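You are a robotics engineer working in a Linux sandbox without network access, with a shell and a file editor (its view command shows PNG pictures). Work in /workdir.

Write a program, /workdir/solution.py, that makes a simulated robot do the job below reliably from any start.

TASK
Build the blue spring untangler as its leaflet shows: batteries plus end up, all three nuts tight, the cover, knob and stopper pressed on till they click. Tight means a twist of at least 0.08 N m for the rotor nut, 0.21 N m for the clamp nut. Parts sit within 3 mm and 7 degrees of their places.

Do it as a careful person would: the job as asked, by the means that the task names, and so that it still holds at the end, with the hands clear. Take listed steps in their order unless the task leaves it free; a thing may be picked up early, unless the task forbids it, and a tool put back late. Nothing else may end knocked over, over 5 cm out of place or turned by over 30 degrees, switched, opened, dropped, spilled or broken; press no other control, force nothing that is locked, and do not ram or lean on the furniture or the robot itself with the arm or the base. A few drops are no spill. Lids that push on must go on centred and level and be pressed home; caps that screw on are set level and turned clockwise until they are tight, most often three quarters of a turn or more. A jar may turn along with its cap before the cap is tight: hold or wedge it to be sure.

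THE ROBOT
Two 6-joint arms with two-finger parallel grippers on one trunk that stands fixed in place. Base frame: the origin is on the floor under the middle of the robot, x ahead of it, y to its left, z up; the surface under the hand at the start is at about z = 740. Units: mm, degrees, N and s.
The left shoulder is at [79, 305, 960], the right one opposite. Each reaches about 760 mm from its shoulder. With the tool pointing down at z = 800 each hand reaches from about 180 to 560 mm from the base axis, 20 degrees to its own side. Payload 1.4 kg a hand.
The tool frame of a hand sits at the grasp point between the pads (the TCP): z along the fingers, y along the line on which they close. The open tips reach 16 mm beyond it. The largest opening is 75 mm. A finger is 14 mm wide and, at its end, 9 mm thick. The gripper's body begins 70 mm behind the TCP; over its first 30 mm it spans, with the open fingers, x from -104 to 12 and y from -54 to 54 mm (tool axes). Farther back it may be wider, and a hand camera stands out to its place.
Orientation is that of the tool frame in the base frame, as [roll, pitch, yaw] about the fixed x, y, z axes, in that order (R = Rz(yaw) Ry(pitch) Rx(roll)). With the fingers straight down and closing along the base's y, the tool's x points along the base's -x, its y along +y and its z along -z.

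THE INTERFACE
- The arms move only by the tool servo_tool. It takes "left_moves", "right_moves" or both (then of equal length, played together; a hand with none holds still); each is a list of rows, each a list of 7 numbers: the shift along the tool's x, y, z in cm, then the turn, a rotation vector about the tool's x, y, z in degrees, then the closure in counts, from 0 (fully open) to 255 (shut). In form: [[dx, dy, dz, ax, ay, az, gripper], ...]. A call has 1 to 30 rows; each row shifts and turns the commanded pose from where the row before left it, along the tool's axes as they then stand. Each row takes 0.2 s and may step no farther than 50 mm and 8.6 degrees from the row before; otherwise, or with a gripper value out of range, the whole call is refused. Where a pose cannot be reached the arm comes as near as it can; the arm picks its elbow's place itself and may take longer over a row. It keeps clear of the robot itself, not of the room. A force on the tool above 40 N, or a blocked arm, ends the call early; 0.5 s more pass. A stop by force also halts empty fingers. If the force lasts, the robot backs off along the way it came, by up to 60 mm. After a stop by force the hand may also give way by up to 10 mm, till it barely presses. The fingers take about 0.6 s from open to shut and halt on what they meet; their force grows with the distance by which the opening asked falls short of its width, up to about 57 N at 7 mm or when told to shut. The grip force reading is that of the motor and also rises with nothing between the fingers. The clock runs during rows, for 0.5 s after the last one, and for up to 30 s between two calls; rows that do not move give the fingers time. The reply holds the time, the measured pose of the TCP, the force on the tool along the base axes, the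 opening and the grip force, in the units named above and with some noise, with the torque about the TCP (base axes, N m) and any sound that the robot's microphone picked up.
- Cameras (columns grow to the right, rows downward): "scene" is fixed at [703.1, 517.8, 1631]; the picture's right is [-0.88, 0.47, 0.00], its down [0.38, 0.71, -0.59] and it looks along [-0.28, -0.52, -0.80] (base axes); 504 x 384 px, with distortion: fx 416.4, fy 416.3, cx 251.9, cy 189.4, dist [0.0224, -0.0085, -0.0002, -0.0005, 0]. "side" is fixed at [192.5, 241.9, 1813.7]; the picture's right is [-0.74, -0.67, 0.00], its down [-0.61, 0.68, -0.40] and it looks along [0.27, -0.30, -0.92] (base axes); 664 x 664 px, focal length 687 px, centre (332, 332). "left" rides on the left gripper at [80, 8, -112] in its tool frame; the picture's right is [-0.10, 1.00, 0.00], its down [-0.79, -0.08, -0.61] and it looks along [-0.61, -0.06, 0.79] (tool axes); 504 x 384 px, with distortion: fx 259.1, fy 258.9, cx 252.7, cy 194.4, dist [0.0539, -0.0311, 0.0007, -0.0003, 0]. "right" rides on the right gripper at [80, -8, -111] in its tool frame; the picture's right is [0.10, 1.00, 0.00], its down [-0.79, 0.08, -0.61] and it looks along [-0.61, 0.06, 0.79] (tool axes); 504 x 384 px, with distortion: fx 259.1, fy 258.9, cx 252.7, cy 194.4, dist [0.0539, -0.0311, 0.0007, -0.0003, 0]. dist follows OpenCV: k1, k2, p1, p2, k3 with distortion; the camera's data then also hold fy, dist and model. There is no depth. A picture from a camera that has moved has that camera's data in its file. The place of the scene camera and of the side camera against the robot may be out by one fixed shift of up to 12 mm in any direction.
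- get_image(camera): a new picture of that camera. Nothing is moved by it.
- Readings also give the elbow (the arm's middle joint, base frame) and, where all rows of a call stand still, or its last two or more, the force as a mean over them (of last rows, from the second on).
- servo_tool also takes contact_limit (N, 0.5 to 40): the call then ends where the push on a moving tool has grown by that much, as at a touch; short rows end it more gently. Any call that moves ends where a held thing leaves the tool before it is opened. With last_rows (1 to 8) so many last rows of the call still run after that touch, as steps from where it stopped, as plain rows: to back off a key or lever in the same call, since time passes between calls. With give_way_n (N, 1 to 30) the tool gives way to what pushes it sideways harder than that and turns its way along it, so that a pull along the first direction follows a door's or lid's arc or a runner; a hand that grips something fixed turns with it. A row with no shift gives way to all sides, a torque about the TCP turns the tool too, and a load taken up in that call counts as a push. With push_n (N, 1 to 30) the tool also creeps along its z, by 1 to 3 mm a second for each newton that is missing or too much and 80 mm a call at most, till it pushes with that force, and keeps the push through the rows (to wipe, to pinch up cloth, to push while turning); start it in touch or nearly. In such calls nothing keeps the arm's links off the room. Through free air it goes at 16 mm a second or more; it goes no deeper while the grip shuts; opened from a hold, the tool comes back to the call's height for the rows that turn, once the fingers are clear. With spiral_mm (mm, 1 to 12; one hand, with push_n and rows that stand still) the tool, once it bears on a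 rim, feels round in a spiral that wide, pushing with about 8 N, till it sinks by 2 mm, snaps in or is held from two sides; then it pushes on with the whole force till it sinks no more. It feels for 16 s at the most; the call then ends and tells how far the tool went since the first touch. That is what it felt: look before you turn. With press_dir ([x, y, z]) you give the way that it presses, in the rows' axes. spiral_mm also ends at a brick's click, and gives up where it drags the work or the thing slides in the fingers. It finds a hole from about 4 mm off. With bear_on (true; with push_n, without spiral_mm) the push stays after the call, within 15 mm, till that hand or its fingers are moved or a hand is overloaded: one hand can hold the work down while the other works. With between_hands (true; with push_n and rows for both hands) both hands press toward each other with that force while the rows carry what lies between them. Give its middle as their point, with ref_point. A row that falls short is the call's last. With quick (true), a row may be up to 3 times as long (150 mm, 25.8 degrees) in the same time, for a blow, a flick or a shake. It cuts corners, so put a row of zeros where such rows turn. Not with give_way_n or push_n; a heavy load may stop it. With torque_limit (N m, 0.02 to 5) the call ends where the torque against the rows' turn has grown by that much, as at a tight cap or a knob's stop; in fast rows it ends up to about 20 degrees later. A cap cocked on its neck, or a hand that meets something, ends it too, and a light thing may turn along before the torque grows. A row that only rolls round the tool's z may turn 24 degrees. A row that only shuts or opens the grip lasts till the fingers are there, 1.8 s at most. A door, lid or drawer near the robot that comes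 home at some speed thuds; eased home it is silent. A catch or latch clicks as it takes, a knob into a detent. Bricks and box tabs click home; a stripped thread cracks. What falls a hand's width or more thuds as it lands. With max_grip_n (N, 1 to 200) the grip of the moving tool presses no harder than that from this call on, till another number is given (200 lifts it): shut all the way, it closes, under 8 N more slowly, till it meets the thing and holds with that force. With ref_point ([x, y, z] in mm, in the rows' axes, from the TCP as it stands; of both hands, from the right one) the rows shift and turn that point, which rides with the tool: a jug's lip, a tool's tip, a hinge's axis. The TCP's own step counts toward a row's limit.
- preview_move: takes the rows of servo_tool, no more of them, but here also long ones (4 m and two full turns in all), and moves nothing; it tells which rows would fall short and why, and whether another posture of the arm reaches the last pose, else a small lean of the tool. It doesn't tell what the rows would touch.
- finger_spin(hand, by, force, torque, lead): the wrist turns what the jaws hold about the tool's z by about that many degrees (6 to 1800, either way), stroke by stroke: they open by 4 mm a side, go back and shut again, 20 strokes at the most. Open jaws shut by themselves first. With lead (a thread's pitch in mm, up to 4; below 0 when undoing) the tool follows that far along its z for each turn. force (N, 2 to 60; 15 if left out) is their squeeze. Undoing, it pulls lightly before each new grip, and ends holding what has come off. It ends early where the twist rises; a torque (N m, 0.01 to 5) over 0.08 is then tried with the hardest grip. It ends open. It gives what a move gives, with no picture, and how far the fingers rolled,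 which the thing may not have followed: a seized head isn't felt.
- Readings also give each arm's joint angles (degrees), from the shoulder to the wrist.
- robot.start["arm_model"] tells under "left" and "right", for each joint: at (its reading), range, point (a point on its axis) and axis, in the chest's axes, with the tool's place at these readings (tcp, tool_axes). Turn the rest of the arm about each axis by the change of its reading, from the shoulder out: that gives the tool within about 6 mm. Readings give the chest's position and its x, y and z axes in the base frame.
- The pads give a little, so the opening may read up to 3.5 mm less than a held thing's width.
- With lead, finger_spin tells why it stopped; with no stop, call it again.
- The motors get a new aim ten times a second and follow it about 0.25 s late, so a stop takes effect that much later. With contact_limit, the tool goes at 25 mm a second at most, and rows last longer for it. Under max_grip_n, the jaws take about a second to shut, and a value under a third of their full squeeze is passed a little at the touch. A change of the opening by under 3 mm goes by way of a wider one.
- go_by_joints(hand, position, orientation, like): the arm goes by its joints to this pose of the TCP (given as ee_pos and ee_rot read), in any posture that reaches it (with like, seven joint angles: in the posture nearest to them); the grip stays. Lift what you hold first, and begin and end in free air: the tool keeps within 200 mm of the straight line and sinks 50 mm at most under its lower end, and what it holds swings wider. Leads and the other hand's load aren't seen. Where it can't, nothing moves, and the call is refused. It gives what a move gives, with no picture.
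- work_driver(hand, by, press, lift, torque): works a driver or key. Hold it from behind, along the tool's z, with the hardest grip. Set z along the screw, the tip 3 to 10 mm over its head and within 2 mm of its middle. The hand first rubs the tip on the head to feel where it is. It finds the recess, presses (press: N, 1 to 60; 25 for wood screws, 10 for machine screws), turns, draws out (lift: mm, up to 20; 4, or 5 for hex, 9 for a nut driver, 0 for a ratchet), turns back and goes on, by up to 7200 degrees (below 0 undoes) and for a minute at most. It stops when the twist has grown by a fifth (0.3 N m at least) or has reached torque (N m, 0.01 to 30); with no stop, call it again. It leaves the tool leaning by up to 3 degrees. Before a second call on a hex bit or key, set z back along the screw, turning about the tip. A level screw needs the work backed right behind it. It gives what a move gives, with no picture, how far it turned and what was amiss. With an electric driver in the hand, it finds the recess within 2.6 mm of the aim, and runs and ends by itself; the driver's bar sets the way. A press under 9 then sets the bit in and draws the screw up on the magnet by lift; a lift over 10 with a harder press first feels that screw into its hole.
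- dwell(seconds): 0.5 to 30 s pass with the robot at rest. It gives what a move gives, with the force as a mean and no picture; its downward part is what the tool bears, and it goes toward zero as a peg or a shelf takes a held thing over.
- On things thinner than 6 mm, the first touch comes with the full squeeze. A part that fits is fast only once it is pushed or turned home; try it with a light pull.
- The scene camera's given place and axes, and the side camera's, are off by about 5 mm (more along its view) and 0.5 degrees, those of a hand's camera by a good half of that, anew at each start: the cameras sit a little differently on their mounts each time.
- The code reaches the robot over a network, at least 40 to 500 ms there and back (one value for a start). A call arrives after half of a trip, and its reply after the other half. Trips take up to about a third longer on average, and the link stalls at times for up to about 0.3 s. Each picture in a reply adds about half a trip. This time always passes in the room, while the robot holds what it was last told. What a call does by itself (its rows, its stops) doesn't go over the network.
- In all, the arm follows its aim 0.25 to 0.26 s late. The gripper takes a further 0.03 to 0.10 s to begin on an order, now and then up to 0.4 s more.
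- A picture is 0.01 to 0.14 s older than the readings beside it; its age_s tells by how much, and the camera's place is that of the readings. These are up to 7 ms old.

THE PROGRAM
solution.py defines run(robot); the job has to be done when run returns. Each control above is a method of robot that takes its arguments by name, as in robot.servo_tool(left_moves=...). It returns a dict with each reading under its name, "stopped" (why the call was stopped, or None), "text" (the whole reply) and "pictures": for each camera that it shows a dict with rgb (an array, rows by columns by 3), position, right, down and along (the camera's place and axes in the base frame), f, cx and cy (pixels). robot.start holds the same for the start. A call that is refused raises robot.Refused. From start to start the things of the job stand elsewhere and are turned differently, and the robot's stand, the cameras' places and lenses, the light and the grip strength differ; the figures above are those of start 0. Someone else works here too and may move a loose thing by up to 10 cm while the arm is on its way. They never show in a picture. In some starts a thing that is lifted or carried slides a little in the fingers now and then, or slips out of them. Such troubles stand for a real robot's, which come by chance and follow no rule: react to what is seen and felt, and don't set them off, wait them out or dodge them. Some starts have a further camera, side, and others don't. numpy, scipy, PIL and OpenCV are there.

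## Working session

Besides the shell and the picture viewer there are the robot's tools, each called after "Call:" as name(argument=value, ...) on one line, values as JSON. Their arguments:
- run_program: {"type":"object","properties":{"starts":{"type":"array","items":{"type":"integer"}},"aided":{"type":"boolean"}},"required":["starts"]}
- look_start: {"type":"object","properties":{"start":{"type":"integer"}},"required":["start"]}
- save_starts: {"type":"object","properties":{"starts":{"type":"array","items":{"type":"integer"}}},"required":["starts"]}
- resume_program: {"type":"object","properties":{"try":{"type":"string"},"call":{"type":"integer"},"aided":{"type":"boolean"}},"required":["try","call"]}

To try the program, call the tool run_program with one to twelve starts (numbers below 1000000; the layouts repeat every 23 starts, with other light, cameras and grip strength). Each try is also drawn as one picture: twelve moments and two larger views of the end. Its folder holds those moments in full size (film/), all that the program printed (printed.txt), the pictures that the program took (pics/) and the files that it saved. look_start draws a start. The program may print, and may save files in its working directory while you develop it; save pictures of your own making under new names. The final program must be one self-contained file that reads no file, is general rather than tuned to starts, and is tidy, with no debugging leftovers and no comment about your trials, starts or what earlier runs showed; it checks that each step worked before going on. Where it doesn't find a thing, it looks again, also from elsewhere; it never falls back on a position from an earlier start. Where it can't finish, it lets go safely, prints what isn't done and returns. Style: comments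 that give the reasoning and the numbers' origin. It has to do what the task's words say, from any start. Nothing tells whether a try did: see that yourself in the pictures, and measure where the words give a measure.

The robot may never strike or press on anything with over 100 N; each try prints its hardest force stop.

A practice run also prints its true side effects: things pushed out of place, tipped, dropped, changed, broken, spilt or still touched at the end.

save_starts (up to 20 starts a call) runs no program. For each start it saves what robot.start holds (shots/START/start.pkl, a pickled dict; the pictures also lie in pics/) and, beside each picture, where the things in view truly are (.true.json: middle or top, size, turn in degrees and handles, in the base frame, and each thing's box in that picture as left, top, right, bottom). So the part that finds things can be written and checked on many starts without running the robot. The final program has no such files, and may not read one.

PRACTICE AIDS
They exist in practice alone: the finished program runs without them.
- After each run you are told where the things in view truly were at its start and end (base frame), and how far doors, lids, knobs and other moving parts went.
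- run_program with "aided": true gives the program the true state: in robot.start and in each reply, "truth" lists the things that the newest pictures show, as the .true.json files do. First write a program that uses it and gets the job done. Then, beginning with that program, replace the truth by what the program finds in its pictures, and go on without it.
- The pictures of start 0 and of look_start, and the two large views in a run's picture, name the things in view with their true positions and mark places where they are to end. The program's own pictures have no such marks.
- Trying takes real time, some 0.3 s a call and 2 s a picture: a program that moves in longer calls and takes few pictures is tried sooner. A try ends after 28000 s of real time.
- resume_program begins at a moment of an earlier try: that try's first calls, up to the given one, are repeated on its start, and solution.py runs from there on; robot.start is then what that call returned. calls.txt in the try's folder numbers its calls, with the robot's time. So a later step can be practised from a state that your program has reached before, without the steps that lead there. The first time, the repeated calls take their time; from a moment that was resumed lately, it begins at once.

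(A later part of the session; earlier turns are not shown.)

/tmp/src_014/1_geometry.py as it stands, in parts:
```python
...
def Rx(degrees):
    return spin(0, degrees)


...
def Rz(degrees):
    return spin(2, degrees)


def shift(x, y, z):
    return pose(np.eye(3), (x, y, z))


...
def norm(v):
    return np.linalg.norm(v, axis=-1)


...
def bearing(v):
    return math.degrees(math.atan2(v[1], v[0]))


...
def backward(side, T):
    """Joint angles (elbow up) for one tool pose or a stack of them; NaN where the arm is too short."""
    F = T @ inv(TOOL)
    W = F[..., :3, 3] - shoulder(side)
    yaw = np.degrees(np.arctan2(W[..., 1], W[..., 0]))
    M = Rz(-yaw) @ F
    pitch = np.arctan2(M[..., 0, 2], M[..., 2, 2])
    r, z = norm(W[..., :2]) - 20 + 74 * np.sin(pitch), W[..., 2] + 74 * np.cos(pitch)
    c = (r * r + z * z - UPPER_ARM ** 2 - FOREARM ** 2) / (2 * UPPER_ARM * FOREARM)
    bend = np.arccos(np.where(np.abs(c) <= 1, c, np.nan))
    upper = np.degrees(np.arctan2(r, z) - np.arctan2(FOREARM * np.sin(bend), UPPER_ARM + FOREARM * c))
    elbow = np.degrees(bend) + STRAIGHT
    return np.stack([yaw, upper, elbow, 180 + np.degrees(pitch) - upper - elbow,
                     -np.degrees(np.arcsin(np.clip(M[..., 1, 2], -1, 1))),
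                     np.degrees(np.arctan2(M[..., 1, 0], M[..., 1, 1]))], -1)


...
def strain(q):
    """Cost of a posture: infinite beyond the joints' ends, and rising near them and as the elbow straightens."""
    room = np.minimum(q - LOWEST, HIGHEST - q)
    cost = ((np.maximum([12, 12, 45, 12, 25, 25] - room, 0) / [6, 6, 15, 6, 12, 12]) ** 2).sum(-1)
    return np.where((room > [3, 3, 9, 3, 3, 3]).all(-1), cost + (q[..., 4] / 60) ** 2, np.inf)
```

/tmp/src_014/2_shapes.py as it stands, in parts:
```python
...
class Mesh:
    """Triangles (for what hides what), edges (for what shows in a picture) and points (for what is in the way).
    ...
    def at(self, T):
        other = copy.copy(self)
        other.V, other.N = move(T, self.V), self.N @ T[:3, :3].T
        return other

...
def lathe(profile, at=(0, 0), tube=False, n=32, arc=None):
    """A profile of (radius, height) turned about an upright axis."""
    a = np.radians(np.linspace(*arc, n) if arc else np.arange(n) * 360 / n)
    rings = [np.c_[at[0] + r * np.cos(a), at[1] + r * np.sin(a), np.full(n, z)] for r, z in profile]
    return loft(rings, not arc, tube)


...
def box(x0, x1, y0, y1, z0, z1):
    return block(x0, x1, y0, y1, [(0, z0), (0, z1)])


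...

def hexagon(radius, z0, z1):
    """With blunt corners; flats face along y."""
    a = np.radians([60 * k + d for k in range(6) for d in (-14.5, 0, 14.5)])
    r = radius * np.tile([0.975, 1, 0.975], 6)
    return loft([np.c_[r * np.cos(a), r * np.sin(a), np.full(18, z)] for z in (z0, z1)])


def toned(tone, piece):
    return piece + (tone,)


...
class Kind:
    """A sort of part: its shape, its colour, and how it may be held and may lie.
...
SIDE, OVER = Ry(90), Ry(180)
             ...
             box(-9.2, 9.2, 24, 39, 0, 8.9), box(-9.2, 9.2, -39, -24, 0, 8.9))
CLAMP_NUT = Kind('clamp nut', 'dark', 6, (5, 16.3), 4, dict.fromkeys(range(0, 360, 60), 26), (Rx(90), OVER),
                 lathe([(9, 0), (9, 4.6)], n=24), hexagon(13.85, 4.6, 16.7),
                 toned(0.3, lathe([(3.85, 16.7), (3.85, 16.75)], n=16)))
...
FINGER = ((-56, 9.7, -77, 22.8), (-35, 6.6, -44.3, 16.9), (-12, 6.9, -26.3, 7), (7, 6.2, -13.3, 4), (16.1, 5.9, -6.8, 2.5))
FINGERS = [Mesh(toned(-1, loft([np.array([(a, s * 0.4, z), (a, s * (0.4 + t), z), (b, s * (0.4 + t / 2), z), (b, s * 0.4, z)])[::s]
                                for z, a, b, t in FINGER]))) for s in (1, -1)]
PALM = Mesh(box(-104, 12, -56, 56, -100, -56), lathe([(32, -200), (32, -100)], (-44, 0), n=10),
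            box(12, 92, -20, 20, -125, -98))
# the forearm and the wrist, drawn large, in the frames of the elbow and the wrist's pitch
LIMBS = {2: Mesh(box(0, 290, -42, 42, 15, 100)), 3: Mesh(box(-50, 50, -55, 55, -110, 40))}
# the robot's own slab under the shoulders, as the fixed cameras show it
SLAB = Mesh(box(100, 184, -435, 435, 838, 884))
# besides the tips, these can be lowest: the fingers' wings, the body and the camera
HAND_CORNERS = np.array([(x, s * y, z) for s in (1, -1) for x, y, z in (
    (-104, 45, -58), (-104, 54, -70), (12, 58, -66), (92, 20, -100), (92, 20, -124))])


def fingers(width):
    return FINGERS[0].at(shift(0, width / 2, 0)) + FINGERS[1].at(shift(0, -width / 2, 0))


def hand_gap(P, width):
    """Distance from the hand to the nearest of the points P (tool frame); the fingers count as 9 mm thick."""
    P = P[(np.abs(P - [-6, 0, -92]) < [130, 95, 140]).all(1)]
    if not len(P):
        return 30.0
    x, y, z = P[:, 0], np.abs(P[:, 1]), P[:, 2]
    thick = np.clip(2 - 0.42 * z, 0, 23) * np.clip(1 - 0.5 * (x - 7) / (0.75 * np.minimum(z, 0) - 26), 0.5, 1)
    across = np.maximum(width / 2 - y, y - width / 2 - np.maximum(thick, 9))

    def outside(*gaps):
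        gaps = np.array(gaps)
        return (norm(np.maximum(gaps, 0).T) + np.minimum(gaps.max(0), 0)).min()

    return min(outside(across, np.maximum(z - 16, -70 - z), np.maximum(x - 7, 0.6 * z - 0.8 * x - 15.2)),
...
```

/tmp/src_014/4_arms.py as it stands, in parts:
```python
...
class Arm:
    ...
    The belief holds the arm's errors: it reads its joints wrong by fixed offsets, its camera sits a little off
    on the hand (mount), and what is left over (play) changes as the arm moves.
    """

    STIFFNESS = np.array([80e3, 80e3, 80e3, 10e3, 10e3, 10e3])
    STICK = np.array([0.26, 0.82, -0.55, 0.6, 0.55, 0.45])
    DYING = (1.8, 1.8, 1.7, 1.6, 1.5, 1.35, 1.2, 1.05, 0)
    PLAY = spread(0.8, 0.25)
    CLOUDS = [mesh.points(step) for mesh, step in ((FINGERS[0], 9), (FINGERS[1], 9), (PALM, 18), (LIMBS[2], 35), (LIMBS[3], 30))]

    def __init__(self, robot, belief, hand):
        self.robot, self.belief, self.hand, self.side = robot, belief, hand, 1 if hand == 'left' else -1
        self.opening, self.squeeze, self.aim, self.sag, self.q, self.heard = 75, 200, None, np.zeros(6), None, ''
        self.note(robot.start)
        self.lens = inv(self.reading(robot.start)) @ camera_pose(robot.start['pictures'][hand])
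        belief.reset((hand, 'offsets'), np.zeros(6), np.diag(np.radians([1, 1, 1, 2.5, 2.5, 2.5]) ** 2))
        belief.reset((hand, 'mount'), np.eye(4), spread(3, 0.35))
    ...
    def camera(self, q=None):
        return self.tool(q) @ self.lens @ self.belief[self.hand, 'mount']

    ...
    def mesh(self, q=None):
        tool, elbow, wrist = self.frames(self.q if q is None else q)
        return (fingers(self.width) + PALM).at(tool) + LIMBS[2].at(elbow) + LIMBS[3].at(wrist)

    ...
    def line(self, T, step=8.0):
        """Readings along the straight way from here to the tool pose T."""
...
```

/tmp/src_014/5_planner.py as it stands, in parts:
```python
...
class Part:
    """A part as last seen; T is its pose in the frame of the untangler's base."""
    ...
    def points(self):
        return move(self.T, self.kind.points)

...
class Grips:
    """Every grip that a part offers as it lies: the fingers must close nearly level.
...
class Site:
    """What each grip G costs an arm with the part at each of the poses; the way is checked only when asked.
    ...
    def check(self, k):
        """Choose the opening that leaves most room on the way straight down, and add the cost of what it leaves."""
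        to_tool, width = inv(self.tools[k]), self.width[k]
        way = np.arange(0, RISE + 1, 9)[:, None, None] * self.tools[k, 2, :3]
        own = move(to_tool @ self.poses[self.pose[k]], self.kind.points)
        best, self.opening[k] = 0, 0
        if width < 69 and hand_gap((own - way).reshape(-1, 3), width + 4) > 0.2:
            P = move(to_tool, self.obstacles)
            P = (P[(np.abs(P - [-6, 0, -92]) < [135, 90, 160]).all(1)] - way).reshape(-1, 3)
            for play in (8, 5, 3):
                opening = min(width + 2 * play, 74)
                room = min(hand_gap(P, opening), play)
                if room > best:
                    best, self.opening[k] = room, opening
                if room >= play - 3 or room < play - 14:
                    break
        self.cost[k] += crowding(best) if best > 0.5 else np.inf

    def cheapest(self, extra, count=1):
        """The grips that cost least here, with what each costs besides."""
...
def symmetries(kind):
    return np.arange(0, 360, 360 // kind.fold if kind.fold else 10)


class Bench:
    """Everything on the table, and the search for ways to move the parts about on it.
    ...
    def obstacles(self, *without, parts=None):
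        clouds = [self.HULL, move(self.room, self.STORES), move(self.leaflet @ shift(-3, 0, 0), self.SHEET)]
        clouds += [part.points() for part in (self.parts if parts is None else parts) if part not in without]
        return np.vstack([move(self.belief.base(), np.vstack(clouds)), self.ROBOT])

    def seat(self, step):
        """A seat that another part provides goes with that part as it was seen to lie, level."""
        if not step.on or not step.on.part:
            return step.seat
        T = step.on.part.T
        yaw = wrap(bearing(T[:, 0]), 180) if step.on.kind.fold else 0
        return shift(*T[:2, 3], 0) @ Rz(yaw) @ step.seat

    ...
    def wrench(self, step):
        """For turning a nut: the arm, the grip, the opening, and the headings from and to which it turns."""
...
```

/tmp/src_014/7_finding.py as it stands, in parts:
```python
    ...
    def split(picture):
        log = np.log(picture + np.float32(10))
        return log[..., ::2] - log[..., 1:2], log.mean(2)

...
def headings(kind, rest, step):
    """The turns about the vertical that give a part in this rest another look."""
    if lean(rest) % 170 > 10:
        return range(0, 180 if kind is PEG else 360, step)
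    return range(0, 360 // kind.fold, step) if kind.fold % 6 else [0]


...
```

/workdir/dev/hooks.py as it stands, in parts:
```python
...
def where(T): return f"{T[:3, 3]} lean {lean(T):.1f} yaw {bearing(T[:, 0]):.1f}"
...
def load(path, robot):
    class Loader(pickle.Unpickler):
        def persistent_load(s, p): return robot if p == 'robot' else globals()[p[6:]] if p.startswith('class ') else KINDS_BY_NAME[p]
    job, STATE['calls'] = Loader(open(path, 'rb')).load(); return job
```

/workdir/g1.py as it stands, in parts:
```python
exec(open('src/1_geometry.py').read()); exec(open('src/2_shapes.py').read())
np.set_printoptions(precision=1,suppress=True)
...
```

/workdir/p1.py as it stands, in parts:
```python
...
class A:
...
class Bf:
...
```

Call:
run_program(starts=[12,14,35,37,58,60,81,83])

```text
start 12: the program ran to its end; ended at 429 s after 209 calls; force stops 0; side effects: none; picture: runs/015_start12/film.png
truly, at the start (base frame, mm): battery cell middle [541.0, 451.0, 765.0], turned 165.0 degrees; beater peg middle [296.0, 316.0, 756.0], turned -131.0 degrees; battery cell middle [598.0, 505.0, 765.0], turned -40.0 degrees; beater peg middle [347.0, 332.0, 756.0], turned 5.0 degrees; spacer ring middle [590.0, 571.0, 745.0], turned 76.0 degrees; beater rotor middle [536.0, 668.0, 748.0], turned 138.0 degrees; untangler drum middle [484.0, -59.0, 770.0], turned 40.0 degrees; outlet chute middle [378.0, -63.0, 754.0], turned 46.0 degrees; spring cup middle [616.0, 376.0, 759.0], turned -90.0 degrees; drum plate middle [579.0, 122.0, 744.0], turned 2.0 degrees; feed hopper middle [294.0, 130.0, 761.0], turned 24.0 degrees; battery cover middle [699.0, 615.0, 754.0], turned 128.0 degrees; speed knob middle [456.0, 456.0, 749.0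], turned 1.0 degrees; rotor nut middle [511.0, 40.0, 749.0], turned 97.0 degrees; clamp nut middle [363.0, 273.0, 748.0], turned 128.0 degrees; clamp nut middle [356.0, 219.0, 748.0], turned -19.0 degrees
truly, at the end (base frame, mm): battery cell middle [541.0, 451.0, 765.0], turned 165.0 degrees; beater peg middle [296.0, 316.0, 756.0], turned -131.0 degrees; battery cell middle [598.0, 505.0, 765.0], turned -40.0 degrees; beater peg middle [347.0, 332.0, 756.0], turned 5.0 degrees; spacer ring middle [590.0, 571.0, 745.0], turned 76.0 degrees; beater rotor middle [536.0, 668.0, 748.0], turned 138.0 degrees; untangler drum middle [484.0, -59.0, 770.0], turned 40.0 degrees; outlet chute middle [378.0, -63.0, 754.0], turned 46.0 degrees; spring cup middle [616.0, 376.0, 759.0], turned -90.0 degrees; drum plate middle [579.0, 122.0, 744.0], turned 2.0 degrees; feed hopper middle [294.0, 130.0, 761.0], turned 24.0 degrees; battery cover middle [699.0, 615.0, 754.0], turned 128.0 degrees; speed knob middle [456.0, 456.0, 749.0], turned 1.0 degrees; rotor nut middle [511.0, 40.0, 749.0], turned 97.0 degrees; clamp nut middle [363.0, 273.0, 748.0], turned 128.0 degrees; clamp nut middle [356.0, 219.0, 748.0], turned -19.0 degrees

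start 14: the program ran to its end; ended at 478 s after 230 calls; force stops 0; side effects: none; picture: runs/015_start14/film.png
truly, at the start (base frame, mm): battery cell middle [553.0, 495.0, 765.0], turned 95.0 degrees; beater peg middle [398.0, 232.0, 756.0], turned 32.0 degrees; battery cell middle [470.0, 553.0, 765.0], turned 37.0 degrees; beater peg middle [359.0, 194.0, 756.0], turned -29.0 degrees; spacer ring middle [624.0, 304.0, 745.0], turned 154.0 degrees; beater rotor middle [632.0, 619.0, 748.0], turned 172.0 degrees; untangler drum middle [595.0, 114.0, 770.0], turned -64.0 degrees; outlet chute middle [629.0, -16.0, 753.0], turned -30.0 degrees; spring cup middle [340.0, 449.0, 759.0], turned 22.0 degrees; drum plate middle [681.0, -37.0, 744.0], turned 24.0 degrees; feed hopper middle [296.0, 133.0, 761.0], turned -18.0 degrees; battery cover middle [441.0, 445.0, 754.0], turned -111.0 degrees; speed knob middle [317.0, 350.0, 749.0], turned -45.0 degrees; rotor nut middle [322.0, 269.0, 749.0], turned 128.0 degrees; clamp nut middle [549.0, 589.0, 748.0], turned 127.0 degrees; clamp nut middle [475.0, -65.0, 748.0], turned 166.0 degrees
truly, at the end (base frame, mm): battery cell middle [553.0, 495.0, 765.0], turned 95.0 degrees; beater peg middle [398.0, 232.0, 756.0], turned 32.0 degrees; battery cell middle [470.0, 553.0, 765.0], turned 37.0 degrees; beater peg middle [359.0, 194.0, 756.0], turned -29.0 degrees; spacer ring middle [624.0, 304.0, 745.0], turned 154.0 degrees; beater rotor middle [632.0, 619.0, 748.0], turned 172.0 degrees; untangler drum middle [595.0, 114.0, 770.0], turned -64.0 degrees; outlet chute middle [629.0, -16.0, 753.0], turned -30.0 degrees; spring cup middle [340.0, 449.0, 759.0], turned 22.0 degrees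; drum plate middle [681.0, -37.0, 744.0], turned 24.0 degrees; feed hopper middle [296.0, 133.0, 761.0], turned -18.0 degrees; battery cover middle [441.0, 445.0, 754.0], turned -111.0 degrees; speed knob middle [317.0, 350.0, 749.0], turned -45.0 degrees; rotor nut middle [322.0, 269.0, 749.0], turned 128.0 degrees; clamp nut middle [549.0, 589.0, 748.0], turned 127.0 degrees; clamp nut middle [475.0, -65.0, 748.0], turned 166.0 degrees

start 35: the program ran to its end; ended at 295 s after 145 calls; force stops 0; side effects: none; picture: runs/015_start35/film.png
truly, at the start (base frame, mm): battery cell middle [541.0, 451.0, 765.0], turned 165.0 degrees; beater peg middle [296.0, 316.0, 756.0], turned -131.0 degrees; battery cell middle [598.0, 505.0, 765.0], turned -40.0 degrees; beater peg middle [347.0, 332.0, 756.0], turned 5.0 degrees; spacer ring middle [590.0, 571.0, 745.0], turned 76.0 degrees; beater rotor middle [536.0, 668.0, 748.0], turned 138.0 degrees; untangler drum middle [484.0, -59.0, 770.0], turned 40.0 degrees; outlet chute middle [378.0, -63.0, 754.0], turned 46.0 degrees; spring cup middle [616.0, 376.0, 759.0], turned -90.0 degrees; drum plate middle [579.0, 122.0, 744.0], turned 2.0 degrees; feed hopper middle [294.0, 130.0, 761.0], turned 24.0 degrees; battery cover middle [699.0, 615.0, 754.0], turned 128.0 degrees; speed knob middle [456.0, 456.0, 749.0], turned 1.0 degrees; rotor nut middle [511.0, 40.0, 749.0], turned 97.0 degrees; clamp nut middle [363.0, 273.0, 748.0], turned 128.0 degrees; clamp nut middle [356.0, 219.0, 748.0], turned -19.0 degrees
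truly, at the end (base frame, mm): battery cell middle [541.0, 451.0, 765.0], turned 165.0 degrees; beater peg middle [296.0, 316.0, 756.0], turned -131.0 degrees; battery cell middle [598.0, 505.0, 765.0], turned -40.0 degrees; beater peg middle [347.0, 332.0, 756.0], turned 5.0 degrees; spacer ring middle [590.0, 571.0, 745.0], turned 76.0 degrees; beater rotor middle [536.0, 668.0, 748.0], turned 138.0 degrees; untangler drum middle [484.0, -59.0, 770.0], turned 40.0 degrees; outlet chute middle [378.0, -63.0, 754.0], turned 46.0 degrees; spring cup middle [616.0, 376.0, 759.0], turned -90.0 degrees; drum plate middle [579.0, 122.0, 744.0], turned 2.0 degrees; feed hopper middle [294.0, 130.0, 761.0], turned 24.0 degrees; battery cover middle [699.0, 615.0, 754.0], turned 128.0 degrees; speed knob middle [456.0, 456.0, 749.0], turned 1.0 degrees; rotor nut middle [511.0, 40.0, 749.0], turned 97.0 degrees; clamp nut middle [363.0, 273.0, 748.0], turned 128.0 degrees; clamp nut middle [356.0, 219.0, 748.0], turned -19.0 degrees

start 37: the program ran to its end; ended at 311 s after 146 calls; force stops 0; side effects: none; picture: runs/015_start37/film.png
truly, at the start (base frame, mm): battery cell middle [553.0, 495.0, 765.0], turned 95.0 degrees; beater peg middle [398.0, 232.0, 756.0], turned 32.0 degrees; battery cell middle [470.0, 553.0, 765.0], turned 37.0 degrees; beater peg middle [359.0, 194.0, 756.0], turned -29.0 degrees; spacer ring middle [624.0, 304.0, 745.0], turned 154.0 degrees; beater rotor middle [632.0, 619.0, 748.0], turned 172.0 degrees; untangler drum middle [595.0, 114.0, 770.0], turned -64.0 degrees; outlet chute middle [629.0, -16.0, 753.0], turned -30.0 degrees; spring cup middle [340.0, 449.0, 759.0], turned 22.0 degrees;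 drum plate middle [681.0, -37.0, 744.0], turned 24.0 degrees; feed hopper middle [296.0, 133.0, 761.0], turned -18.0 degrees; battery cover middle [441.0, 445.0, 754.0], turned -111.0 degrees; speed knob middle [317.0, 350.0, 749.0], turned -45.0 degrees; rotor nut middle [322.0, 269.0, 749.0], turned 128.0 degrees; clamp nut middle [549.0, 589.0, 748.0], turned 127.0 degrees; clamp nut middle [475.0, -65.0, 748.0], turned 166.0 degrees
truly, at the end (base frame, mm): battery cell middle [553.0, 495.0, 765.0], turned 95.0 degrees; beater peg middle [398.0, 232.0, 756.0], turned 32.0 degrees; battery cell middle [470.0, 553.0, 765.0], turned 37.0 degrees; beater peg middle [359.0, 194.0, 756.0], turned -29.0 degrees; spacer ring middle [624.0, 304.0, 745.0], turned 154.0 degrees; beater rotor middle [632.0, 619.0, 748.0], turned 172.0 degrees; untangler drum middle [595.0, 114.0, 770.0], turned -64.0 degrees; outlet chute middle [629.0, -16.0, 753.0], turned -30.0 degrees; spring cup middle [340.0, 449.0, 759.0], turned 22.0 degrees; drum plate middle [681.0, -37.0, 744.0], turned 24.0 degrees; feed hopper middle [296.0, 133.0, 761.0], turned -18.0 degrees; battery cover middle [441.0, 445.0, 754.0], turned -111.0 degrees; speed knob middle [317.0, 350.0, 749.0], turned -45.0 degrees; rotor nut middle [322.0, 269.0, 749.0], turned 128.0 degrees; clamp nut middle [549.0, 589.0, 748.0], turned 127.0 degrees; clamp nut middle [475.0, -65.0, 748.0], turned 166.0 degrees

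start 58: the program ran to its end; ended at 317 s after 159 calls; force stops 0; side effects: none; picture: runs/015_start58/film.png
truly, at the start (base frame, mm): battery cell middle [541.0, 451.0, 765.0], turned 165.0 degrees; beater peg middle [296.0, 316.0, 756.0], turned -131.0 degrees; battery cell middle [598.0, 505.0, 765.0], turned -40.0 degrees; beater peg middle [347.0, 332.0, 756.0], turned 5.0 degrees; spacer ring middle [590.0, 571.0, 745.0], turned 76.0 degrees; beater rotor middle [536.0, 668.0, 748.0], turned 138.0 degrees; untangler drum middle [484.0, -59.0, 770.0], turned 40.0 degrees; outlet chute middle [378.0, -63.0, 754.0], turned 46.0 degrees; spring cup middle [616.0, 376.0, 759.0], turned -90.0 degrees; drum plate middle [579.0, 122.0, 744.0], turned 2.0 degrees; feed hopper middle [294.0, 130.0, 761.0], turned 24.0 degrees; battery cover middle [699.0, 615.0, 754.0], turned 128.0 degrees; speed knob middle [456.0, 456.0, 749.0], turned 1.0 degrees; rotor nut middle [511.0, 40.0, 749.0], turned 97.0 degrees; clamp nut middle [363.0, 273.0, 748.0], turned 128.0 degrees; clamp nut middle [356.0, 219.0, 748.0], turned -19.0 degrees
truly, at the end (base frame, mm): battery cell middle [541.0, 451.0, 765.0], turned 165.0 degrees; beater peg middle [296.0, 316.0, 756.0], turned -131.0 degrees; battery cell middle [598.0, 505.0, 765.0], turned -40.0 degrees; beater peg middle [347.0, 332.0, 756.0], turned 5.0 degrees; spacer ring middle [590.0, 571.0, 745.0], turned 76.0 degrees; beater rotor middle [536.0, 668.0, 748.0], turned 138.0 degrees; untangler drum middle [484.0, -59.0, 770.0], turned 40.0 degrees; outlet chute middle [378.0, -63.0, 754.0], turned 46.0 degrees; spring cup middle [616.0, 376.0, 759.0], turned -90.0 degrees; drum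 plate middle [579.0, 122.0, 744.0], turned 2.0 degrees; feed hopper middle [294.0, 130.0, 761.0], turned 24.0 degrees; battery cover middle [699.0, 615.0, 754.0], turned 128.0 degrees; speed knob middle [456.0, 456.0, 749.0], turned 1.0 degrees; rotor nut middle [511.0, 40.0, 749.0], turned 97.0 degrees; clamp nut middle [363.0, 273.0, 748.0], turned 128.0 degrees; clamp nut middle [356.0, 219.0, 748.0], turned -19.0 degrees

start 60: the program ran to its end; ended at 410 s after 200 calls; force stops 0; side effects: none; picture: runs/015_start60/film.png
truly, at the start (base frame, mm): battery cell middle [553.0, 495.0, 765.0], turned 95.0 degrees; beater peg middle [398.0, 232.0, 756.0], turned 32.0 degrees; battery cell middle [470.0, 553.0, 765.0], turned 37.0 degrees; beater peg middle [359.0, 194.0, 756.0], turned -29.0 degrees; spacer ring middle [624.0, 304.0, 745.0], turned 154.0 degrees; beater rotor middle [632.0, 619.0, 748.0], turned 172.0 degrees; untangler drum middle [595.0, 114.0, 770.0], turned -64.0 degrees; outlet chute middle [629.0, -16.0, 753.0], turned -30.0 degrees; spring cup middle [340.0, 449.0, 759.0], turned 22.0 degrees; drum plate middle [681.0, -37.0, 744.0], turned 24.0 degrees; feed hopper middle [296.0, 133.0, 761.0], turned -18.0 degrees; battery cover middle [441.0, 445.0, 754.0], turned -111.0 degrees; speed knob middle [317.0, 350.0, 749.0], turned -45.0 degrees; rotor nut middle [322.0, 269.0, 749.0], turned 128.0 degrees; clamp nut middle [549.0, 589.0, 748.0], turned 127.0 degrees; clamp nut middle [475.0, -65.0, 748.0], turned 166.0 degrees
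truly, at the end (base frame, mm): battery cell middle [553.0, 495.0, 765.0], turned 95.0 degrees; beater peg middle [398.0, 232.0, 756.0], turned 32.0 degrees; battery cell middle [470.0, 553.0, 765.0], turned 37.0 degrees; beater peg middle [359.0, 194.0, 756.0], turned -29.0 degrees; spacer ring middle [624.0, 304.0, 745.0], turned 154.0 degrees; beater rotor middle [632.0, 619.0, 748.0], turned 172.0 degrees; untangler drum middle [595.0, 114.0, 770.0], turned -64.0 degrees; outlet chute middle [629.0, -16.0, 753.0], turned -30.0 degrees; spring cup middle [340.0, 449.0, 759.0], turned 22.0 degrees; drum plate middle [681.0, -37.0, 744.0], turned 24.0 degrees; feed hopper middle [296.0, 133.0, 761.0], turned -18.0 degrees; battery cover middle [441.0, 445.0, 754.0], turned -111.0 degrees; speed knob middle [317.0, 350.0, 749.0], turned -45.0 degrees; rotor nut middle [322.0, 269.0, 749.0], turned 128.0 degrees; clamp nut middle [549.0, 589.0, 748.0], turned 127.0 degrees; clamp nut middle [475.0, -65.0, 748.0], turned 166.0 degrees

start 81: the program ran to its end; ended at 393 s after 180 calls; force stops 0; side effects: none; picture: runs/015_start81/film.png
truly, at the start (base frame, mm): battery cell middle [541.0, 451.0, 765.0], turned 165.0 degrees; beater peg middle [296.0, 316.0, 756.0], turned -131.0 degrees; battery cell middle [598.0, 505.0, 765.0], turned -40.0 degrees; beater peg middle [347.0, 332.0, 756.0], turned 5.0 degrees; spacer ring middle [590.0, 571.0, 745.0], turned 76.0 degrees; beater rotor middle [536.0, 668.0, 748.0], turned 138.0 degrees; untangler drum middle [484.0, -59.0, 770.0], turned 40.0 degrees; outlet chute middle [378.0, -63.0, 754.0], turned 46.0 degrees; spring cup middle [616.0, 376.0, 759.0], turned -90.0 degrees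; drum plate middle [579.0, 122.0, 744.0], turned 2.0 degrees; feed hopper middle [294.0, 130.0, 761.0], turned 24.0 degrees; battery cover middle [699.0, 615.0, 754.0], turned 128.0 degrees; speed knob middle [456.0, 456.0, 749.0], turned 1.0 degrees; rotor nut middle [511.0, 40.0, 749.0], turned 97.0 degrees; clamp nut middle [363.0, 273.0, 748.0], turned 128.0 degrees; clamp nut middle [356.0, 219.0, 748.0], turned -19.0 degrees
truly, at the end (base frame, mm): battery cell middle [541.0, 451.0, 765.0], turned 165.0 degrees; beater peg middle [296.0, 316.0, 756.0], turned -131.0 degrees; battery cell middle [598.0, 505.0, 765.0], turned -40.0 degrees; beater peg middle [347.0, 332.0, 756.0], turned 5.0 degrees; spacer ring middle [590.0, 571.0, 745.0], turned 76.0 degrees; beater rotor middle [536.0, 668.0, 748.0], turned 138.0 degrees; untangler drum middle [484.0, -59.0, 770.0], turned 40.0 degrees; outlet chute middle [378.0, -63.0, 754.0], turned 46.0 degrees; spring cup middle [616.0, 376.0, 759.0], turned -90.0 degrees; drum plate middle [579.0, 122.0, 744.0], turned 2.0 degrees; feed hopper middle [294.0, 130.0, 761.0], turned 24.0 degrees; battery cover middle [699.0, 615.0, 754.0], turned 128.0 degrees; speed knob middle [456.0, 456.0, 749.0], turned 1.0 degrees; rotor nut middle [511.0, 40.0, 749.0], turned 97.0 degrees; clamp nut middle [363.0, 273.0, 748.0], turned 128.0 degrees; clamp nut middle [356.0, 219.0, 748.0], turned -19.0 degrees

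start 83: the program ran to its end; ended at 469 s after 232 calls; force stops 0; side effects: none; picture: runs/015_start83/film.png
truly, at the start (base frame, mm): battery cell middle [553.0, 495.0, 765.0], turned 95.0 degrees; beater peg middle [398.0, 232.0, 756.0], turned 32.0 degrees; battery cell middle [470.0, 553.0, 765.0], turned 37.0 degrees; beater peg middle [359.0, 194.0, 756.0], turned -29.0 degrees; spacer ring middle [624.0, 304.0, 745.0], turned 154.0 degrees; beater rotor middle [632.0, 619.0, 748.0], turned 172.0 degrees; untangler drum middle [595.0, 114.0, 770.0], turned -64.0 degrees; outlet chute middle [629.0, -16.0, 753.0], turned -30.0 degrees; spring cup middle [340.0, 449.0, 759.0], turned 22.0 degrees; drum plate middle [681.0, -37.0, 744.0], turned 24.0 degrees; feed hopper middle [296.0, 133.0, 761.0], turned -18.0 degrees; battery cover middle [441.0, 445.0, 754.0], turned -111.0 degrees; speed knob middle [317.0, 350.0, 749.0], turned -45.0 degrees; rotor nut middle [322.0, 269.0, 749.0], turned 128.0 degrees; clamp nut middle [549.0, 589.0, 748.0], turned 127.0 degrees; clamp nut middle [475.0, -65.0, 748.0], turned 166.0 degrees
truly, at the end (base frame, mm): battery cell middle [553.0, 495.0, 765.0], turned 95.0 degrees; beater peg middle [398.0, 232.0, 756.0], turned 32.0 degrees; battery cell middle [470.0, 553.0, 765.0], turned 37.0 degrees; beater peg middle [359.0, 194.0, 756.0], turned -29.0 degrees; spacer ring middle [624.0, 304.0, 745.0], turned 154.0 degrees; beater rotor middle [632.0, 619.0, 748.0], turned 172.0 degrees; untangler drum middle [595.0, 114.0, 770.0], turned -64.0 degrees; outlet chute middle [629.0, -16.0, 753.0], turned -30.0 degrees; spring cup middle [340.0, 449.0, 759.0], turned 22.0 degrees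; drum plate middle [681.0, -37.0, 744.0], turned 24.0 degrees; feed hopper middle [296.0, 133.0, 761.0], turned -18.0 degrees; battery cover middle [441.0, 445.0, 754.0], turned -111.0 degrees; speed knob middle [317.0, 350.0, 749.0], turned -45.0 degrees; rotor nut middle [322.0, 269.0, 749.0], turned 128.0 degrees; clamp nut middle [549.0, 589.0, 748.0], turned 127.0 degrees; clamp nut middle [475.0, -65.0, 748.0], turned 166.0 degrees
```

```bash
cd /workdir && python3 - <<'E'
import pickle,numpy as np,cv2
np.set_printoptions(precision=0,suppress=True,linewidth=220)
im=np.full((760,1500,3),255,np.uint8);k=6
P=lambda x,z,o=0:(int((x+135)*k)+o,int((z+95)*k))
for x in range(-130,21,10): cv2.line(im,P(x,-95),P(x,30),(220,220,220)); cv2.putText(im,str(x),P(x,-92),0,.4,(0,0,0))
for z in range(-90,31,10): cv2.line(im,P(-135,z),P(20,z),(220,220,220)); cv2.putText(im,str(z),P(-135,z),0,.4,(0,0,0))
cv2.polylines(im,[np.array([P(*p) for p in [(6,16),(-7,16),(-19,0),(-38,-20),(-60,-41),(-80,-49),(-96,-52),(-96,-68),(6,-68)]])],True,(0,0,0))
for i,(s,d) in enumerate({12: -9, 14: -4, 35: 3, 37: 10, 58: 16, 60: 21, 81: 26, 83: 32}.items()):
    o=pickle.load(open(f'runs/015_start{s}/probe.pkl','rb'));c=[int(v) for v in cv2.applyColorMap(np.uint8([[i*36]]),cv2.COLORMAP_TURBO)[0,0]]
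    print(d,' '.join(f"{p[0]:.0f},{-p[1]-w/2:.0f},{p[2]:.0f}" for h,p,_,w in o if h))
    for h,p,_,w in o:
        if h: cv2.circle(im,P(p[0],p[2]),4,c,-1)
    cv2.putText(im,f'd={d}',(1000,40+25*i),0,.7,c,2)
cv2.imwrite('v/a.png',im[:,:1100])
E
```

```text
-9 -18,-9,-31 -23,-8,-23 -4,-8,37 -38,-7,-51 -30,-9,-18 -47,-9,-51 -49,-8,-50 -58,-10,-38 -73,-8,-31 -110,-9,-55
-4 
3 10,3,29 2,3,18 -3,2,18 -11,3,22 -19,2,6 -16,4,21 -26,3,5 -30,3,5 -32,4,6 -44,3,-13 -47,4,-13 -49,3,-13 -53,2,-13 -64,4,-33 -68,4,-33 -72,2,-34 -78,2,-34 -83,4,-34 -106,3,-54 -110,4,-52 -114,3,-47
10 5,10,17 2,10,17 -5,10,17 -16,9,5 -18,10,5 -22,9,5 -27,9,5 -30,10,5 -33,9,5 -44,10,-13 -47,10,-13 -50,10,-13 -53,9,-13 -64,9,-33 -70,8,-34 -75,11,-34 -77,10,-33 -115,9,-53
16 -4,16,-8 -8,16,-8 -2,16,21 -15,17,8 -25,17,-11 -27,16,-11 -34,15,-12 -26,16,16 -40,15,-11 -42,15,-11 -45,17,-11 -51,16,-12 -54,15,-12 -63,16,-32 -67,15,-32 -72,15,-32 -78,15,-32 -112,15,-54
21 -13,21,-33 -14,20,-13 -24,21,-33 -23,21,-13 -35,22,-33 -37,21,-33 -40,21,-33 -43,22,-33 -47,22,-33 -45,21,-13 -53,22,-33 -50,20,-14 -61,21,-33 -63,20,-33 -69,22,-33 -74,21,-34 -78,21,-34
26 -11,25,-33 -17,27,-33 -17,27,-16 -30,26,-33 -18,25,10 -16,27,20 -39,26,-33 -29,27,9 -38,25,-5 -49,27,-26 -43,27,-1 -59,26,-33 -60,27,-33 -64,26,-33 -68,27,-34 -73,27,-33 -77,27,-33 -96,26,-30
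32 
```

View /workdir/v/a.png

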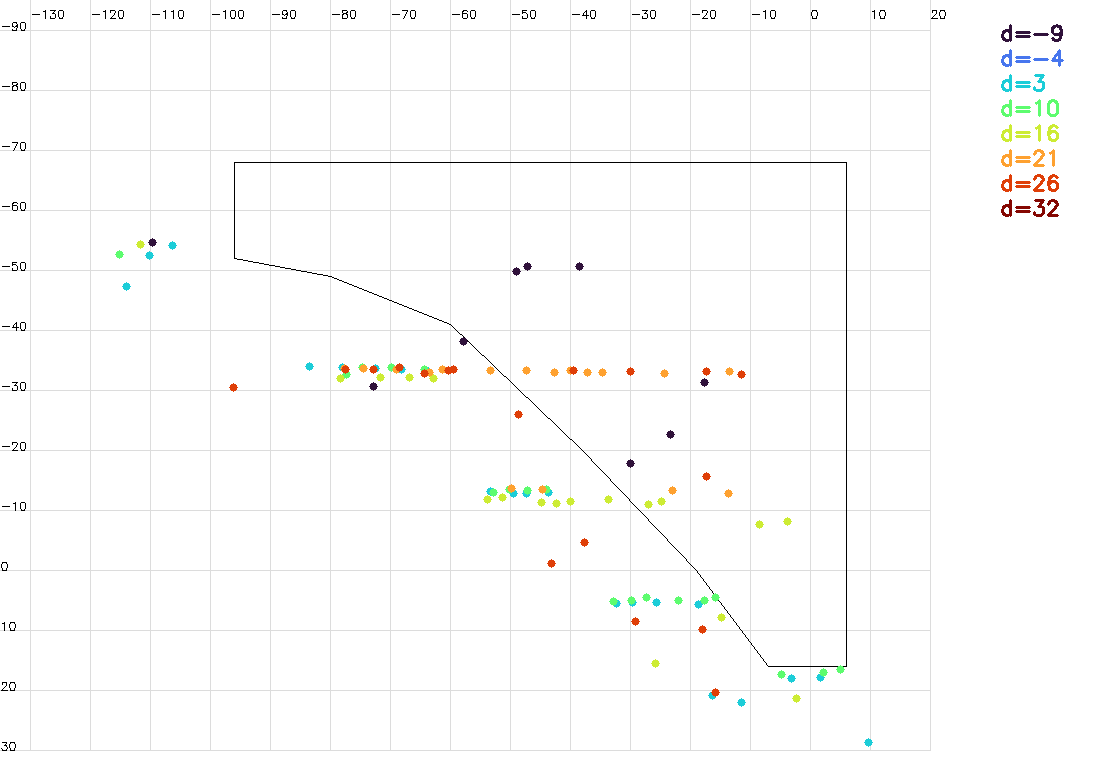

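```bash
cd /workdir
python3 - <<'E'
import re
def sub(path, old, new, count=1):
    s=open(path).read(); assert old in s, (path, old[:60]); open(path,'w').write(s.replace(old,new,count))
p='src/2_shapes.py'; s=open(p).read()
i=s.index("PALM = Mesh(box(-104"); 
s=s[:i]+'''PALM = Mesh(box(-104, 12, -56, 56, -100, -56), lathe([(32, -200), (32, -100)], (-44, 0), n=10),
            box(12, 92, -20, 20, -125, -98))
# To the touch the hand is larger than it looks. Felt out with a rod, a finger is a stair of boxes; then come
# the body, the motor and the camera. Each is (x0, x1, y0, y1, z0, z1), a finger's with y counted from its pad.
STAIR = np.array([(-7, 7, 0, 9, 4, 16), (-31, 7, 0, 11.5, -14.5, 4), (-52, 7, 0, 17.5, -34.5, -14.5), (-81, 10, 0, 25, -54, -34.5)])
BODY = np.array([(-112, 12, -56, 56, -100, -54), (-76, -12, -32, 32, -200, -100), (12, 92, -20, 20, -124, -100)])
# the forearm and the wrist, drawn large, in the frames of the elbow and the wrist's pitch
FOREARM_MESH, WRIST_MESH = Mesh(box(0, 290, -42, 42, 15, 100)), Mesh(box(-50, 50, -55, 55, -110, 40))
# the robot's own slab under the shoulders, as the fixed cameras show it
SLAB = Mesh(box(100, 184, -435, 435, 838, 884))
# besides the tips, these can be lowest
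HAND_CORNERS = np.array([(x0, y, z1) for x0, *_, z1 in STAIR[1:] for y in (-45, 45)] + list(Mesh(*[box(*b) for b in BODY]).V))


def fingers(width):
    return FINGERS[0].at(shift(0, width / 2, 0)) + FINGERS[1].at(shift(0, -width / 2, 0))


def hand_gap(P, width):
    """Distance from the hand to the nearest of the points P (tool frame); negative if one lies inside."""
    P, least = P[(np.abs(P - [-10, 0, -92]) < [130, 95, 140]).all(1)], 30.0
    P[:, 1] = np.abs(P[:, 1])
    for solid in np.vstack([STAIR + np.array([0, 0, 1, 1, 0, 0]) * width / 2, BODY]):
        gaps = np.maximum(solid[::2] - P, P - solid[1::2])
        gaps = gaps[gaps.max(1) < least]
        least = (norm(np.maximum(gaps, 0)) + np.minimum(gaps.max(1), 0)).min(initial=least)
    return least
'''
i,j=s.index("def hexagon("),s.index("def toned(")
s=s[:i]+s[j:]
s=s.replace('''CLAMP_NUT = Kind('clamp nut', 'dark', 6, (5, 16.3), 4, dict.fromkeys(range(0, 360, 60), 26), (Rx(90), OVER),
                 lathe([(9, 0), (9, 4.6)], n=24), hexagon(13.85, 4.6, 16.7),''','''CLAMP_NUT = Kind('clamp nut', 'dark', 0, (5, 16.3), 4, 28, (SIDE, OVER),
                 lathe([(9, 0), (9, 4.6)], n=24), lathe([(13.5, 4.6), (13.5, 16.7)]),''')
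open(p,'w').write(s)
p='src/4_arms.py'
sub(p,"CLOUDS = [mesh.points(step) for mesh, step in ((FINGERS[0], 9), (FINGERS[1], 9), (PALM, 18), (LIMBS[2], 35), (LIMBS[3], 30))]",
"""FINGER = Mesh(*[box(*b) for b in STAIR]).points(11)
    CLOUDS = (FINGER, FINGER * [1, -1, 1], Mesh(*[box(*b) for b in BODY]).points(18), FOREARM_MESH.points(35), WRIST_MESH.points(30))""")
sub(p,"LIMBS[2].at(elbow) + LIMBS[3].at(wrist)","FOREARM_MESH.at(elbow) + WRIST_MESH.at(wrist)")
p='src/1_geometry.py'
sub(p,'''    """Joint angles (elbow up) for one tool pose or a stack of them; NaN where the arm is too short."""''',
'''    """Joint angles (elbow up) for one tool pose or a stack of them.

    An arm that is too short by up to 10 mm points at the pose with its elbow bent by 5 degrees; beyond that, NaN.
    """''')
sub(p,"    bend = np.arccos(np.where(np.abs(c) <= 1, c, np.nan))\n","    c = np.where((c > -1) & (c < 1.075), np.minimum(c, 0.996), np.nan)\n    bend = np.arccos(c)\n")
sub(p,"room > [3, 3, 9, 3, 3, 3]","room > [3, 3, 12, 3, 3, 3]")
sub('src/7_finding.py',"if kind.fold % 6 else [0]","if kind.fold else [0]")
sub('src/5_planner.py',"[-6, 0, -92]) < [135, 90, 160]","[-10, 0, -92]) < [135, 90, 160]")
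E
cat p1.py
```

```text
import sys,time,pickle
for f in ('1_geometry','2_shapes','5_planner'): exec(open(f'src/{f}.py').read())
np.set_printoptions(precision=1,suppress=True,linewidth=170)
L=pickle.load(open('layouts.pkl','rb'))
KN={'battery cell':CELL,'beater peg':PEG,'spacer ring':SPACER,'beater rotor':ROTOR,'untangler drum':DRUM,'outlet chute':SLIDE,'spring cup':BIN,'drum plate':PLATE,'feed hopper':HOPPER,'battery cover':COVER,'speed knob':DIAL,'rotor nut':ROTOR_NUT,'clamp nut':CLAMP_NUT}
def true_base(s):
    x,y=L[s][0][:2,3];return shift(535.4 if x<560 else 585.4,round((y-8-54.5)/50)*50+54.5,740)
def true_pose(t):
    k=KN[t['name']];R=Rz(t['yaw']+(0 if k is CLAMP_NUT else 90))
    if t['tilt']>10: return shift(*t['centre'][:2],740)@R@k.rests[1]
    return shift(*t['centre'][:2],t['foot_top_z'][0])@R
class A:
    def __init__(s,side): s.side=side
    def joints(s,T): return backward(s.side,T)
class Bf:
    def __init__(s,B): s.B=B
    def base(s): return s.B
def desc(c):
    T=c.start@c.G;U=c.end@c.G;f=lambda T:f"{bearing(-T[:3,0]+T[:3,2]*0):.0f}/{math.degrees(math.asin(-T[2,0])):.0f}"
    return f"{'LR'[c.arm.side<0]} {c.cost:.0f} {f(T)}>{f(U)}"
if __name__=='__main__':
  for s in [int(a) for a in sys.argv[1:]] or range(23):
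    B=true_base(s);b=Bench(Bf(B),[A(1),A(-1)]);t0=time.time()
    b.parts=[Part(KN[t['name']],inv(B)@true_pose(t)) for t in L[s][1]];b.parts.append(Part(STOPPER,shift(-250,-400,0)));out=[]
    def do(p,c):
        p.T=inv(B)@c.end
        if lean(p.T)<10: p.T=shift(*p.T[:2,3],0)@Rz(bearing(p.T[:,0]))
    for k in range(4):
        p=b.hemmed_in()
        if p is None: break
        c=b.aside(p,b.obstacles(p));out.append(f'early {p.kind.name} '+(desc(c) if c else 'NONE'))
        if c is None: break
        do(p,c)
    for st in b.steps:
        p=min([p for p in b.parts if p.kind is st.kind and not p.fitted],key=lambda p:lean(p.T));txt=[]
        for k in range(5):
            o,c,final=b.plan(p,st)
            if c is None: txt.append(f'NONE at {p.T[:2,3]} r={min(norm((B@p.T)[:2,3]-shoulder(x)[:2]) for x in (1,-1)):.0f}');break
            txt.append(('' if o is p else o.kind.name+' ')+desc(c)+('' if np.allclose(c.G,c.reach) else ' skew%.0f'%np.degrees(norm(untwist(inv(c.G)@c.reach)[3:]))));do(o,c)
            if final: break
        p.T=b.seat(st);p.fitted=True;st.part=p
        if len(txt)>1 or c is None or c.cost>12: out.append(f"{st.kind.name}: "+' | '.join(txt))
    print(s,B[:2,3],f'{time.time()-t0:.0f}s','; '.join(out),flush=True)
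```

```bash
cd /workdir && cat > p3.py <<'E'
exec(open('p1.py').read().split("if __name__")[0])
for B in [shift(x,y,740) for x,y in ((535.4,-145.5),(535.4,-95.5),(535.4,-45.5),(535.4,4.5),(535.4,54.5),(535.4,254.5),(585.4,-95.5),(585.4,54.5))]:
    b=Bench(Bf(B),[A(1),A(-1)]);out=[]
    for st in b.steps:
        g=Grips(st.kind,np.eye(4));ob=b.obstacles();r=[]
        for arm in b.arms:
            turns=symmetries(st.kind) if st.kind.fold else np.array([0])
            best=(np.inf,'')
            for t in turns:
                site=Site(arm,st.kind,B@st.seat@Rz(t),g.G,g.width,ob);rows,c=site.cheapest(g.cost)
                if rows and c[0]<best[0]:
                    T=site.tools[site.slot[0,rows[0]]];best=(c[0],f"{bearing(-T[:3,0]):.0f}/{math.degrees(math.asin(-T[2,0])):.0f}")
            r.append(f"{best[0]:.0f}@{best[1]}")
        p=Part(st.kind,st.seat);st.part=p;b.parts.append(p)
        if st.torque:
            try: arm,G,o,f,l=b.wrench(st);r.append(f"[W {'LR'[arm.side<0]} {f}>{l} tilt {-math.degrees(math.asin(G[2,0])):.0f} o{o:.0f}]")
            except Setback: r.append('[NO WRENCH]')
        p.fitted=True;out.append(st.kind.name[:7]+' '+' '.join(r))
    print(B[:2,3],'; '.join(out),flush=True)
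E
time python3 p3.py
```

```text
[ 535.4 -145.5] battery 3@-30/43 3@-30/43; battery 2@-10/40 2@-10/40; speed k 1@-90/25 1@90/15; battery 5@-0/55 5@-0/55; spacer 10@-0/58 8@100/20; rotor inf@ 2@80/20; rotor n 8@-20/55 1@80/25 [NO WRENCH]; peg 5@-90/61 1@90/30; peg inf@ 2@90/30; cup 2@-0/43 1@-0/30; drum 3@-60/55 1@60/20; chute 4@-0/55 2@-0/35; plate 4@-60/55 2@50/25; clamp n 2@-40/46 1@50/25 [W R 440>320 tilt 35 o38]; clamp n 4@-50/61 1@40/20 [W R 430>310 tilt 25 o38]; hopper 3@-40/55 1@30/25; stopper 3@-40/55 1@20/25
[535.4 -95.5] battery 3@-80/43 4@-20/49; battery 2@-10/40 2@-10/40; speed k 1@-90/15 1@90/15; battery 5@-0/55 5@-0/55; spacer 9@-0/58 9@-0/58; rotor inf@ 3@70/20; rotor n 8@-0/49 2@80/25 [NO WRENCH]; peg 4@-90/58 2@80/35; peg inf@ 2@90/35; cup 1@-0/30 1@-0/30; drum 2@-60/46 1@60/25; chute 2@-0/40 2@-0/35; plate 4@-50/49 2@50/25; clamp n 2@-50/40 1@50/30 [W R 450>330 tilt 46 o38]; clamp n 3@-50/52 1@40/25 [W R 440>320 tilt 35 o38]; hopper 2@-40/46 1@30/25; stopper 2@-40/49 1@20/30
[535.4 -45.5] battery 2@-80/35 4@-10/58; battery 2@-10/40 2@-0/43; speed k 1@-90/15 1@70/20; battery 5@-0/55 5@-0/55; spacer 9@-0/58 9@-0/58; rotor inf@ 7@70/20; rotor n 6@-0/40 4@80/25 [NO WRENCH]; peg 3@-90/49 2@80/35; peg 7@-80/40 2@90/40; cup 1@-0/30 1@-0/30; drum 2@-60/40 1@60/30; chute 2@-0/35 2@-0/35; plate 3@-50/40 3@40/30; clamp n 1@-40/35 2@50/35 [W L 390>270 tilt 58 o38]; clamp n 2@-50/46 1@40/25 [W R 440>320 tilt 43 o38]; hopper 2@-40/40 1@30/30; stopper 2@-40/43 1@30/35
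[535.4   4.5] battery 2@-80/35 6@-10/61; battery 2@-10/40 3@10/49; speed k 1@-90/15 2@20/30; battery 5@-0/55 5@-0/55; spacer 9@-0/58 9@-0/58; rotor inf@ inf@; rotor n 6@-0/40 6@-0/40 [NO WRENCH]; peg 3@-90/43 4@80/35; peg 3@-80/35 3@90/46; cup 1@-0/30 1@-0/30; drum 1@-60/35 1@60/35; chute 2@-0/35 2@-0/35; plate 3@-50/40 3@50/40; clamp n 1@-40/30 2@50/40 [W L 390>270 tilt 46 o38]; clamp n 2@-50/40 1@40/30 [W R 450>330 tilt 46 o38]; hopper 1@-30/35 1@30/35; stopper 2@-30/40 2@30/40
[535.4  54.5] battery 2@90/-15 16@-0/61; battery 2@-10/40 4@10/58; speed k 1@-90/15 2@60/35; battery 4@-0/55 7@-0/61; spacer 9@-0/58 9@-0/58; rotor 5@-70/20 inf@; rotor n 3@-80/25 6@-0/40 [NO WRENCH]; peg 2@-90/40 8@80/40; peg 2@-80/35 3@90/52; cup 1@-0/30 1@-0/30; drum 1@-60/30 2@60/40; chute 2@-0/35 2@-0/35; plate 3@-40/30 3@50/40; clamp n 1@-40/25 2@50/46 [W L 400>280 tilt 35 o38]; clamp n 1@-50/35 2@40/35 [W L 390>270 tilt 58 o38]; hopper 1@-30/30 2@40/43; stopper 1@-30/35 2@40/43
[535.4 254.5] battery 1@80/20 inf@; battery 2@-10/40 inf@; speed k 1@90/15 inf@; battery 4@-0/55 inf@; spacer 7@-100/20 inf@; rotor 2@60/10 inf@; rotor n 1@90/0 inf@ [NO WRENCH]; peg 1@90/0 inf@; peg 1@90/0 inf@; cup 1@-0/30 inf@; drum 0@-60/15 inf@; chute 1@-0/35 inf@; plate 2@-50/20 inf@; clamp n 1@-40/20 inf@ [W L 420>300 tilt 20 o38]; clamp n 1@-50/20 4@50/61 [W L 410>290 tilt 20 o38]; hopper 1@-30/20 inf@; stopper 1@-10/20 inf@
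[585.4 -95.5] battery 3@-30/43 4@-10/58; battery 2@-10/40 2@-0/43; speed k 1@-80/30 2@20/25; battery 5@-0/55 5@-0/55; spacer 9@-0/58 9@-0/58; rotor inf@ inf@; rotor n 8@-20/55 6@-0/40 [NO WRENCH]; peg 8@-80/58 7@80/40; peg inf@ 5@80/49; cup 2@-0/40 1@-0/30; drum 3@-60/55 2@60/35; chute 3@-0/49 2@-0/35; plate 5@-60/55 3@50/40; clamp n 3@-50/49 2@50/40 [W R 60>0 tilt 43 o38]; clamp n 4@-40/61 2@40/35 [W R 440>320 tilt 52 o38]; hopper 3@-40/55 2@30/35; stopper 3@-40/58 2@20/40
Still running in the background as job /tmp/bash_jobs.1000/456473756dc3 (pid 5618).
```

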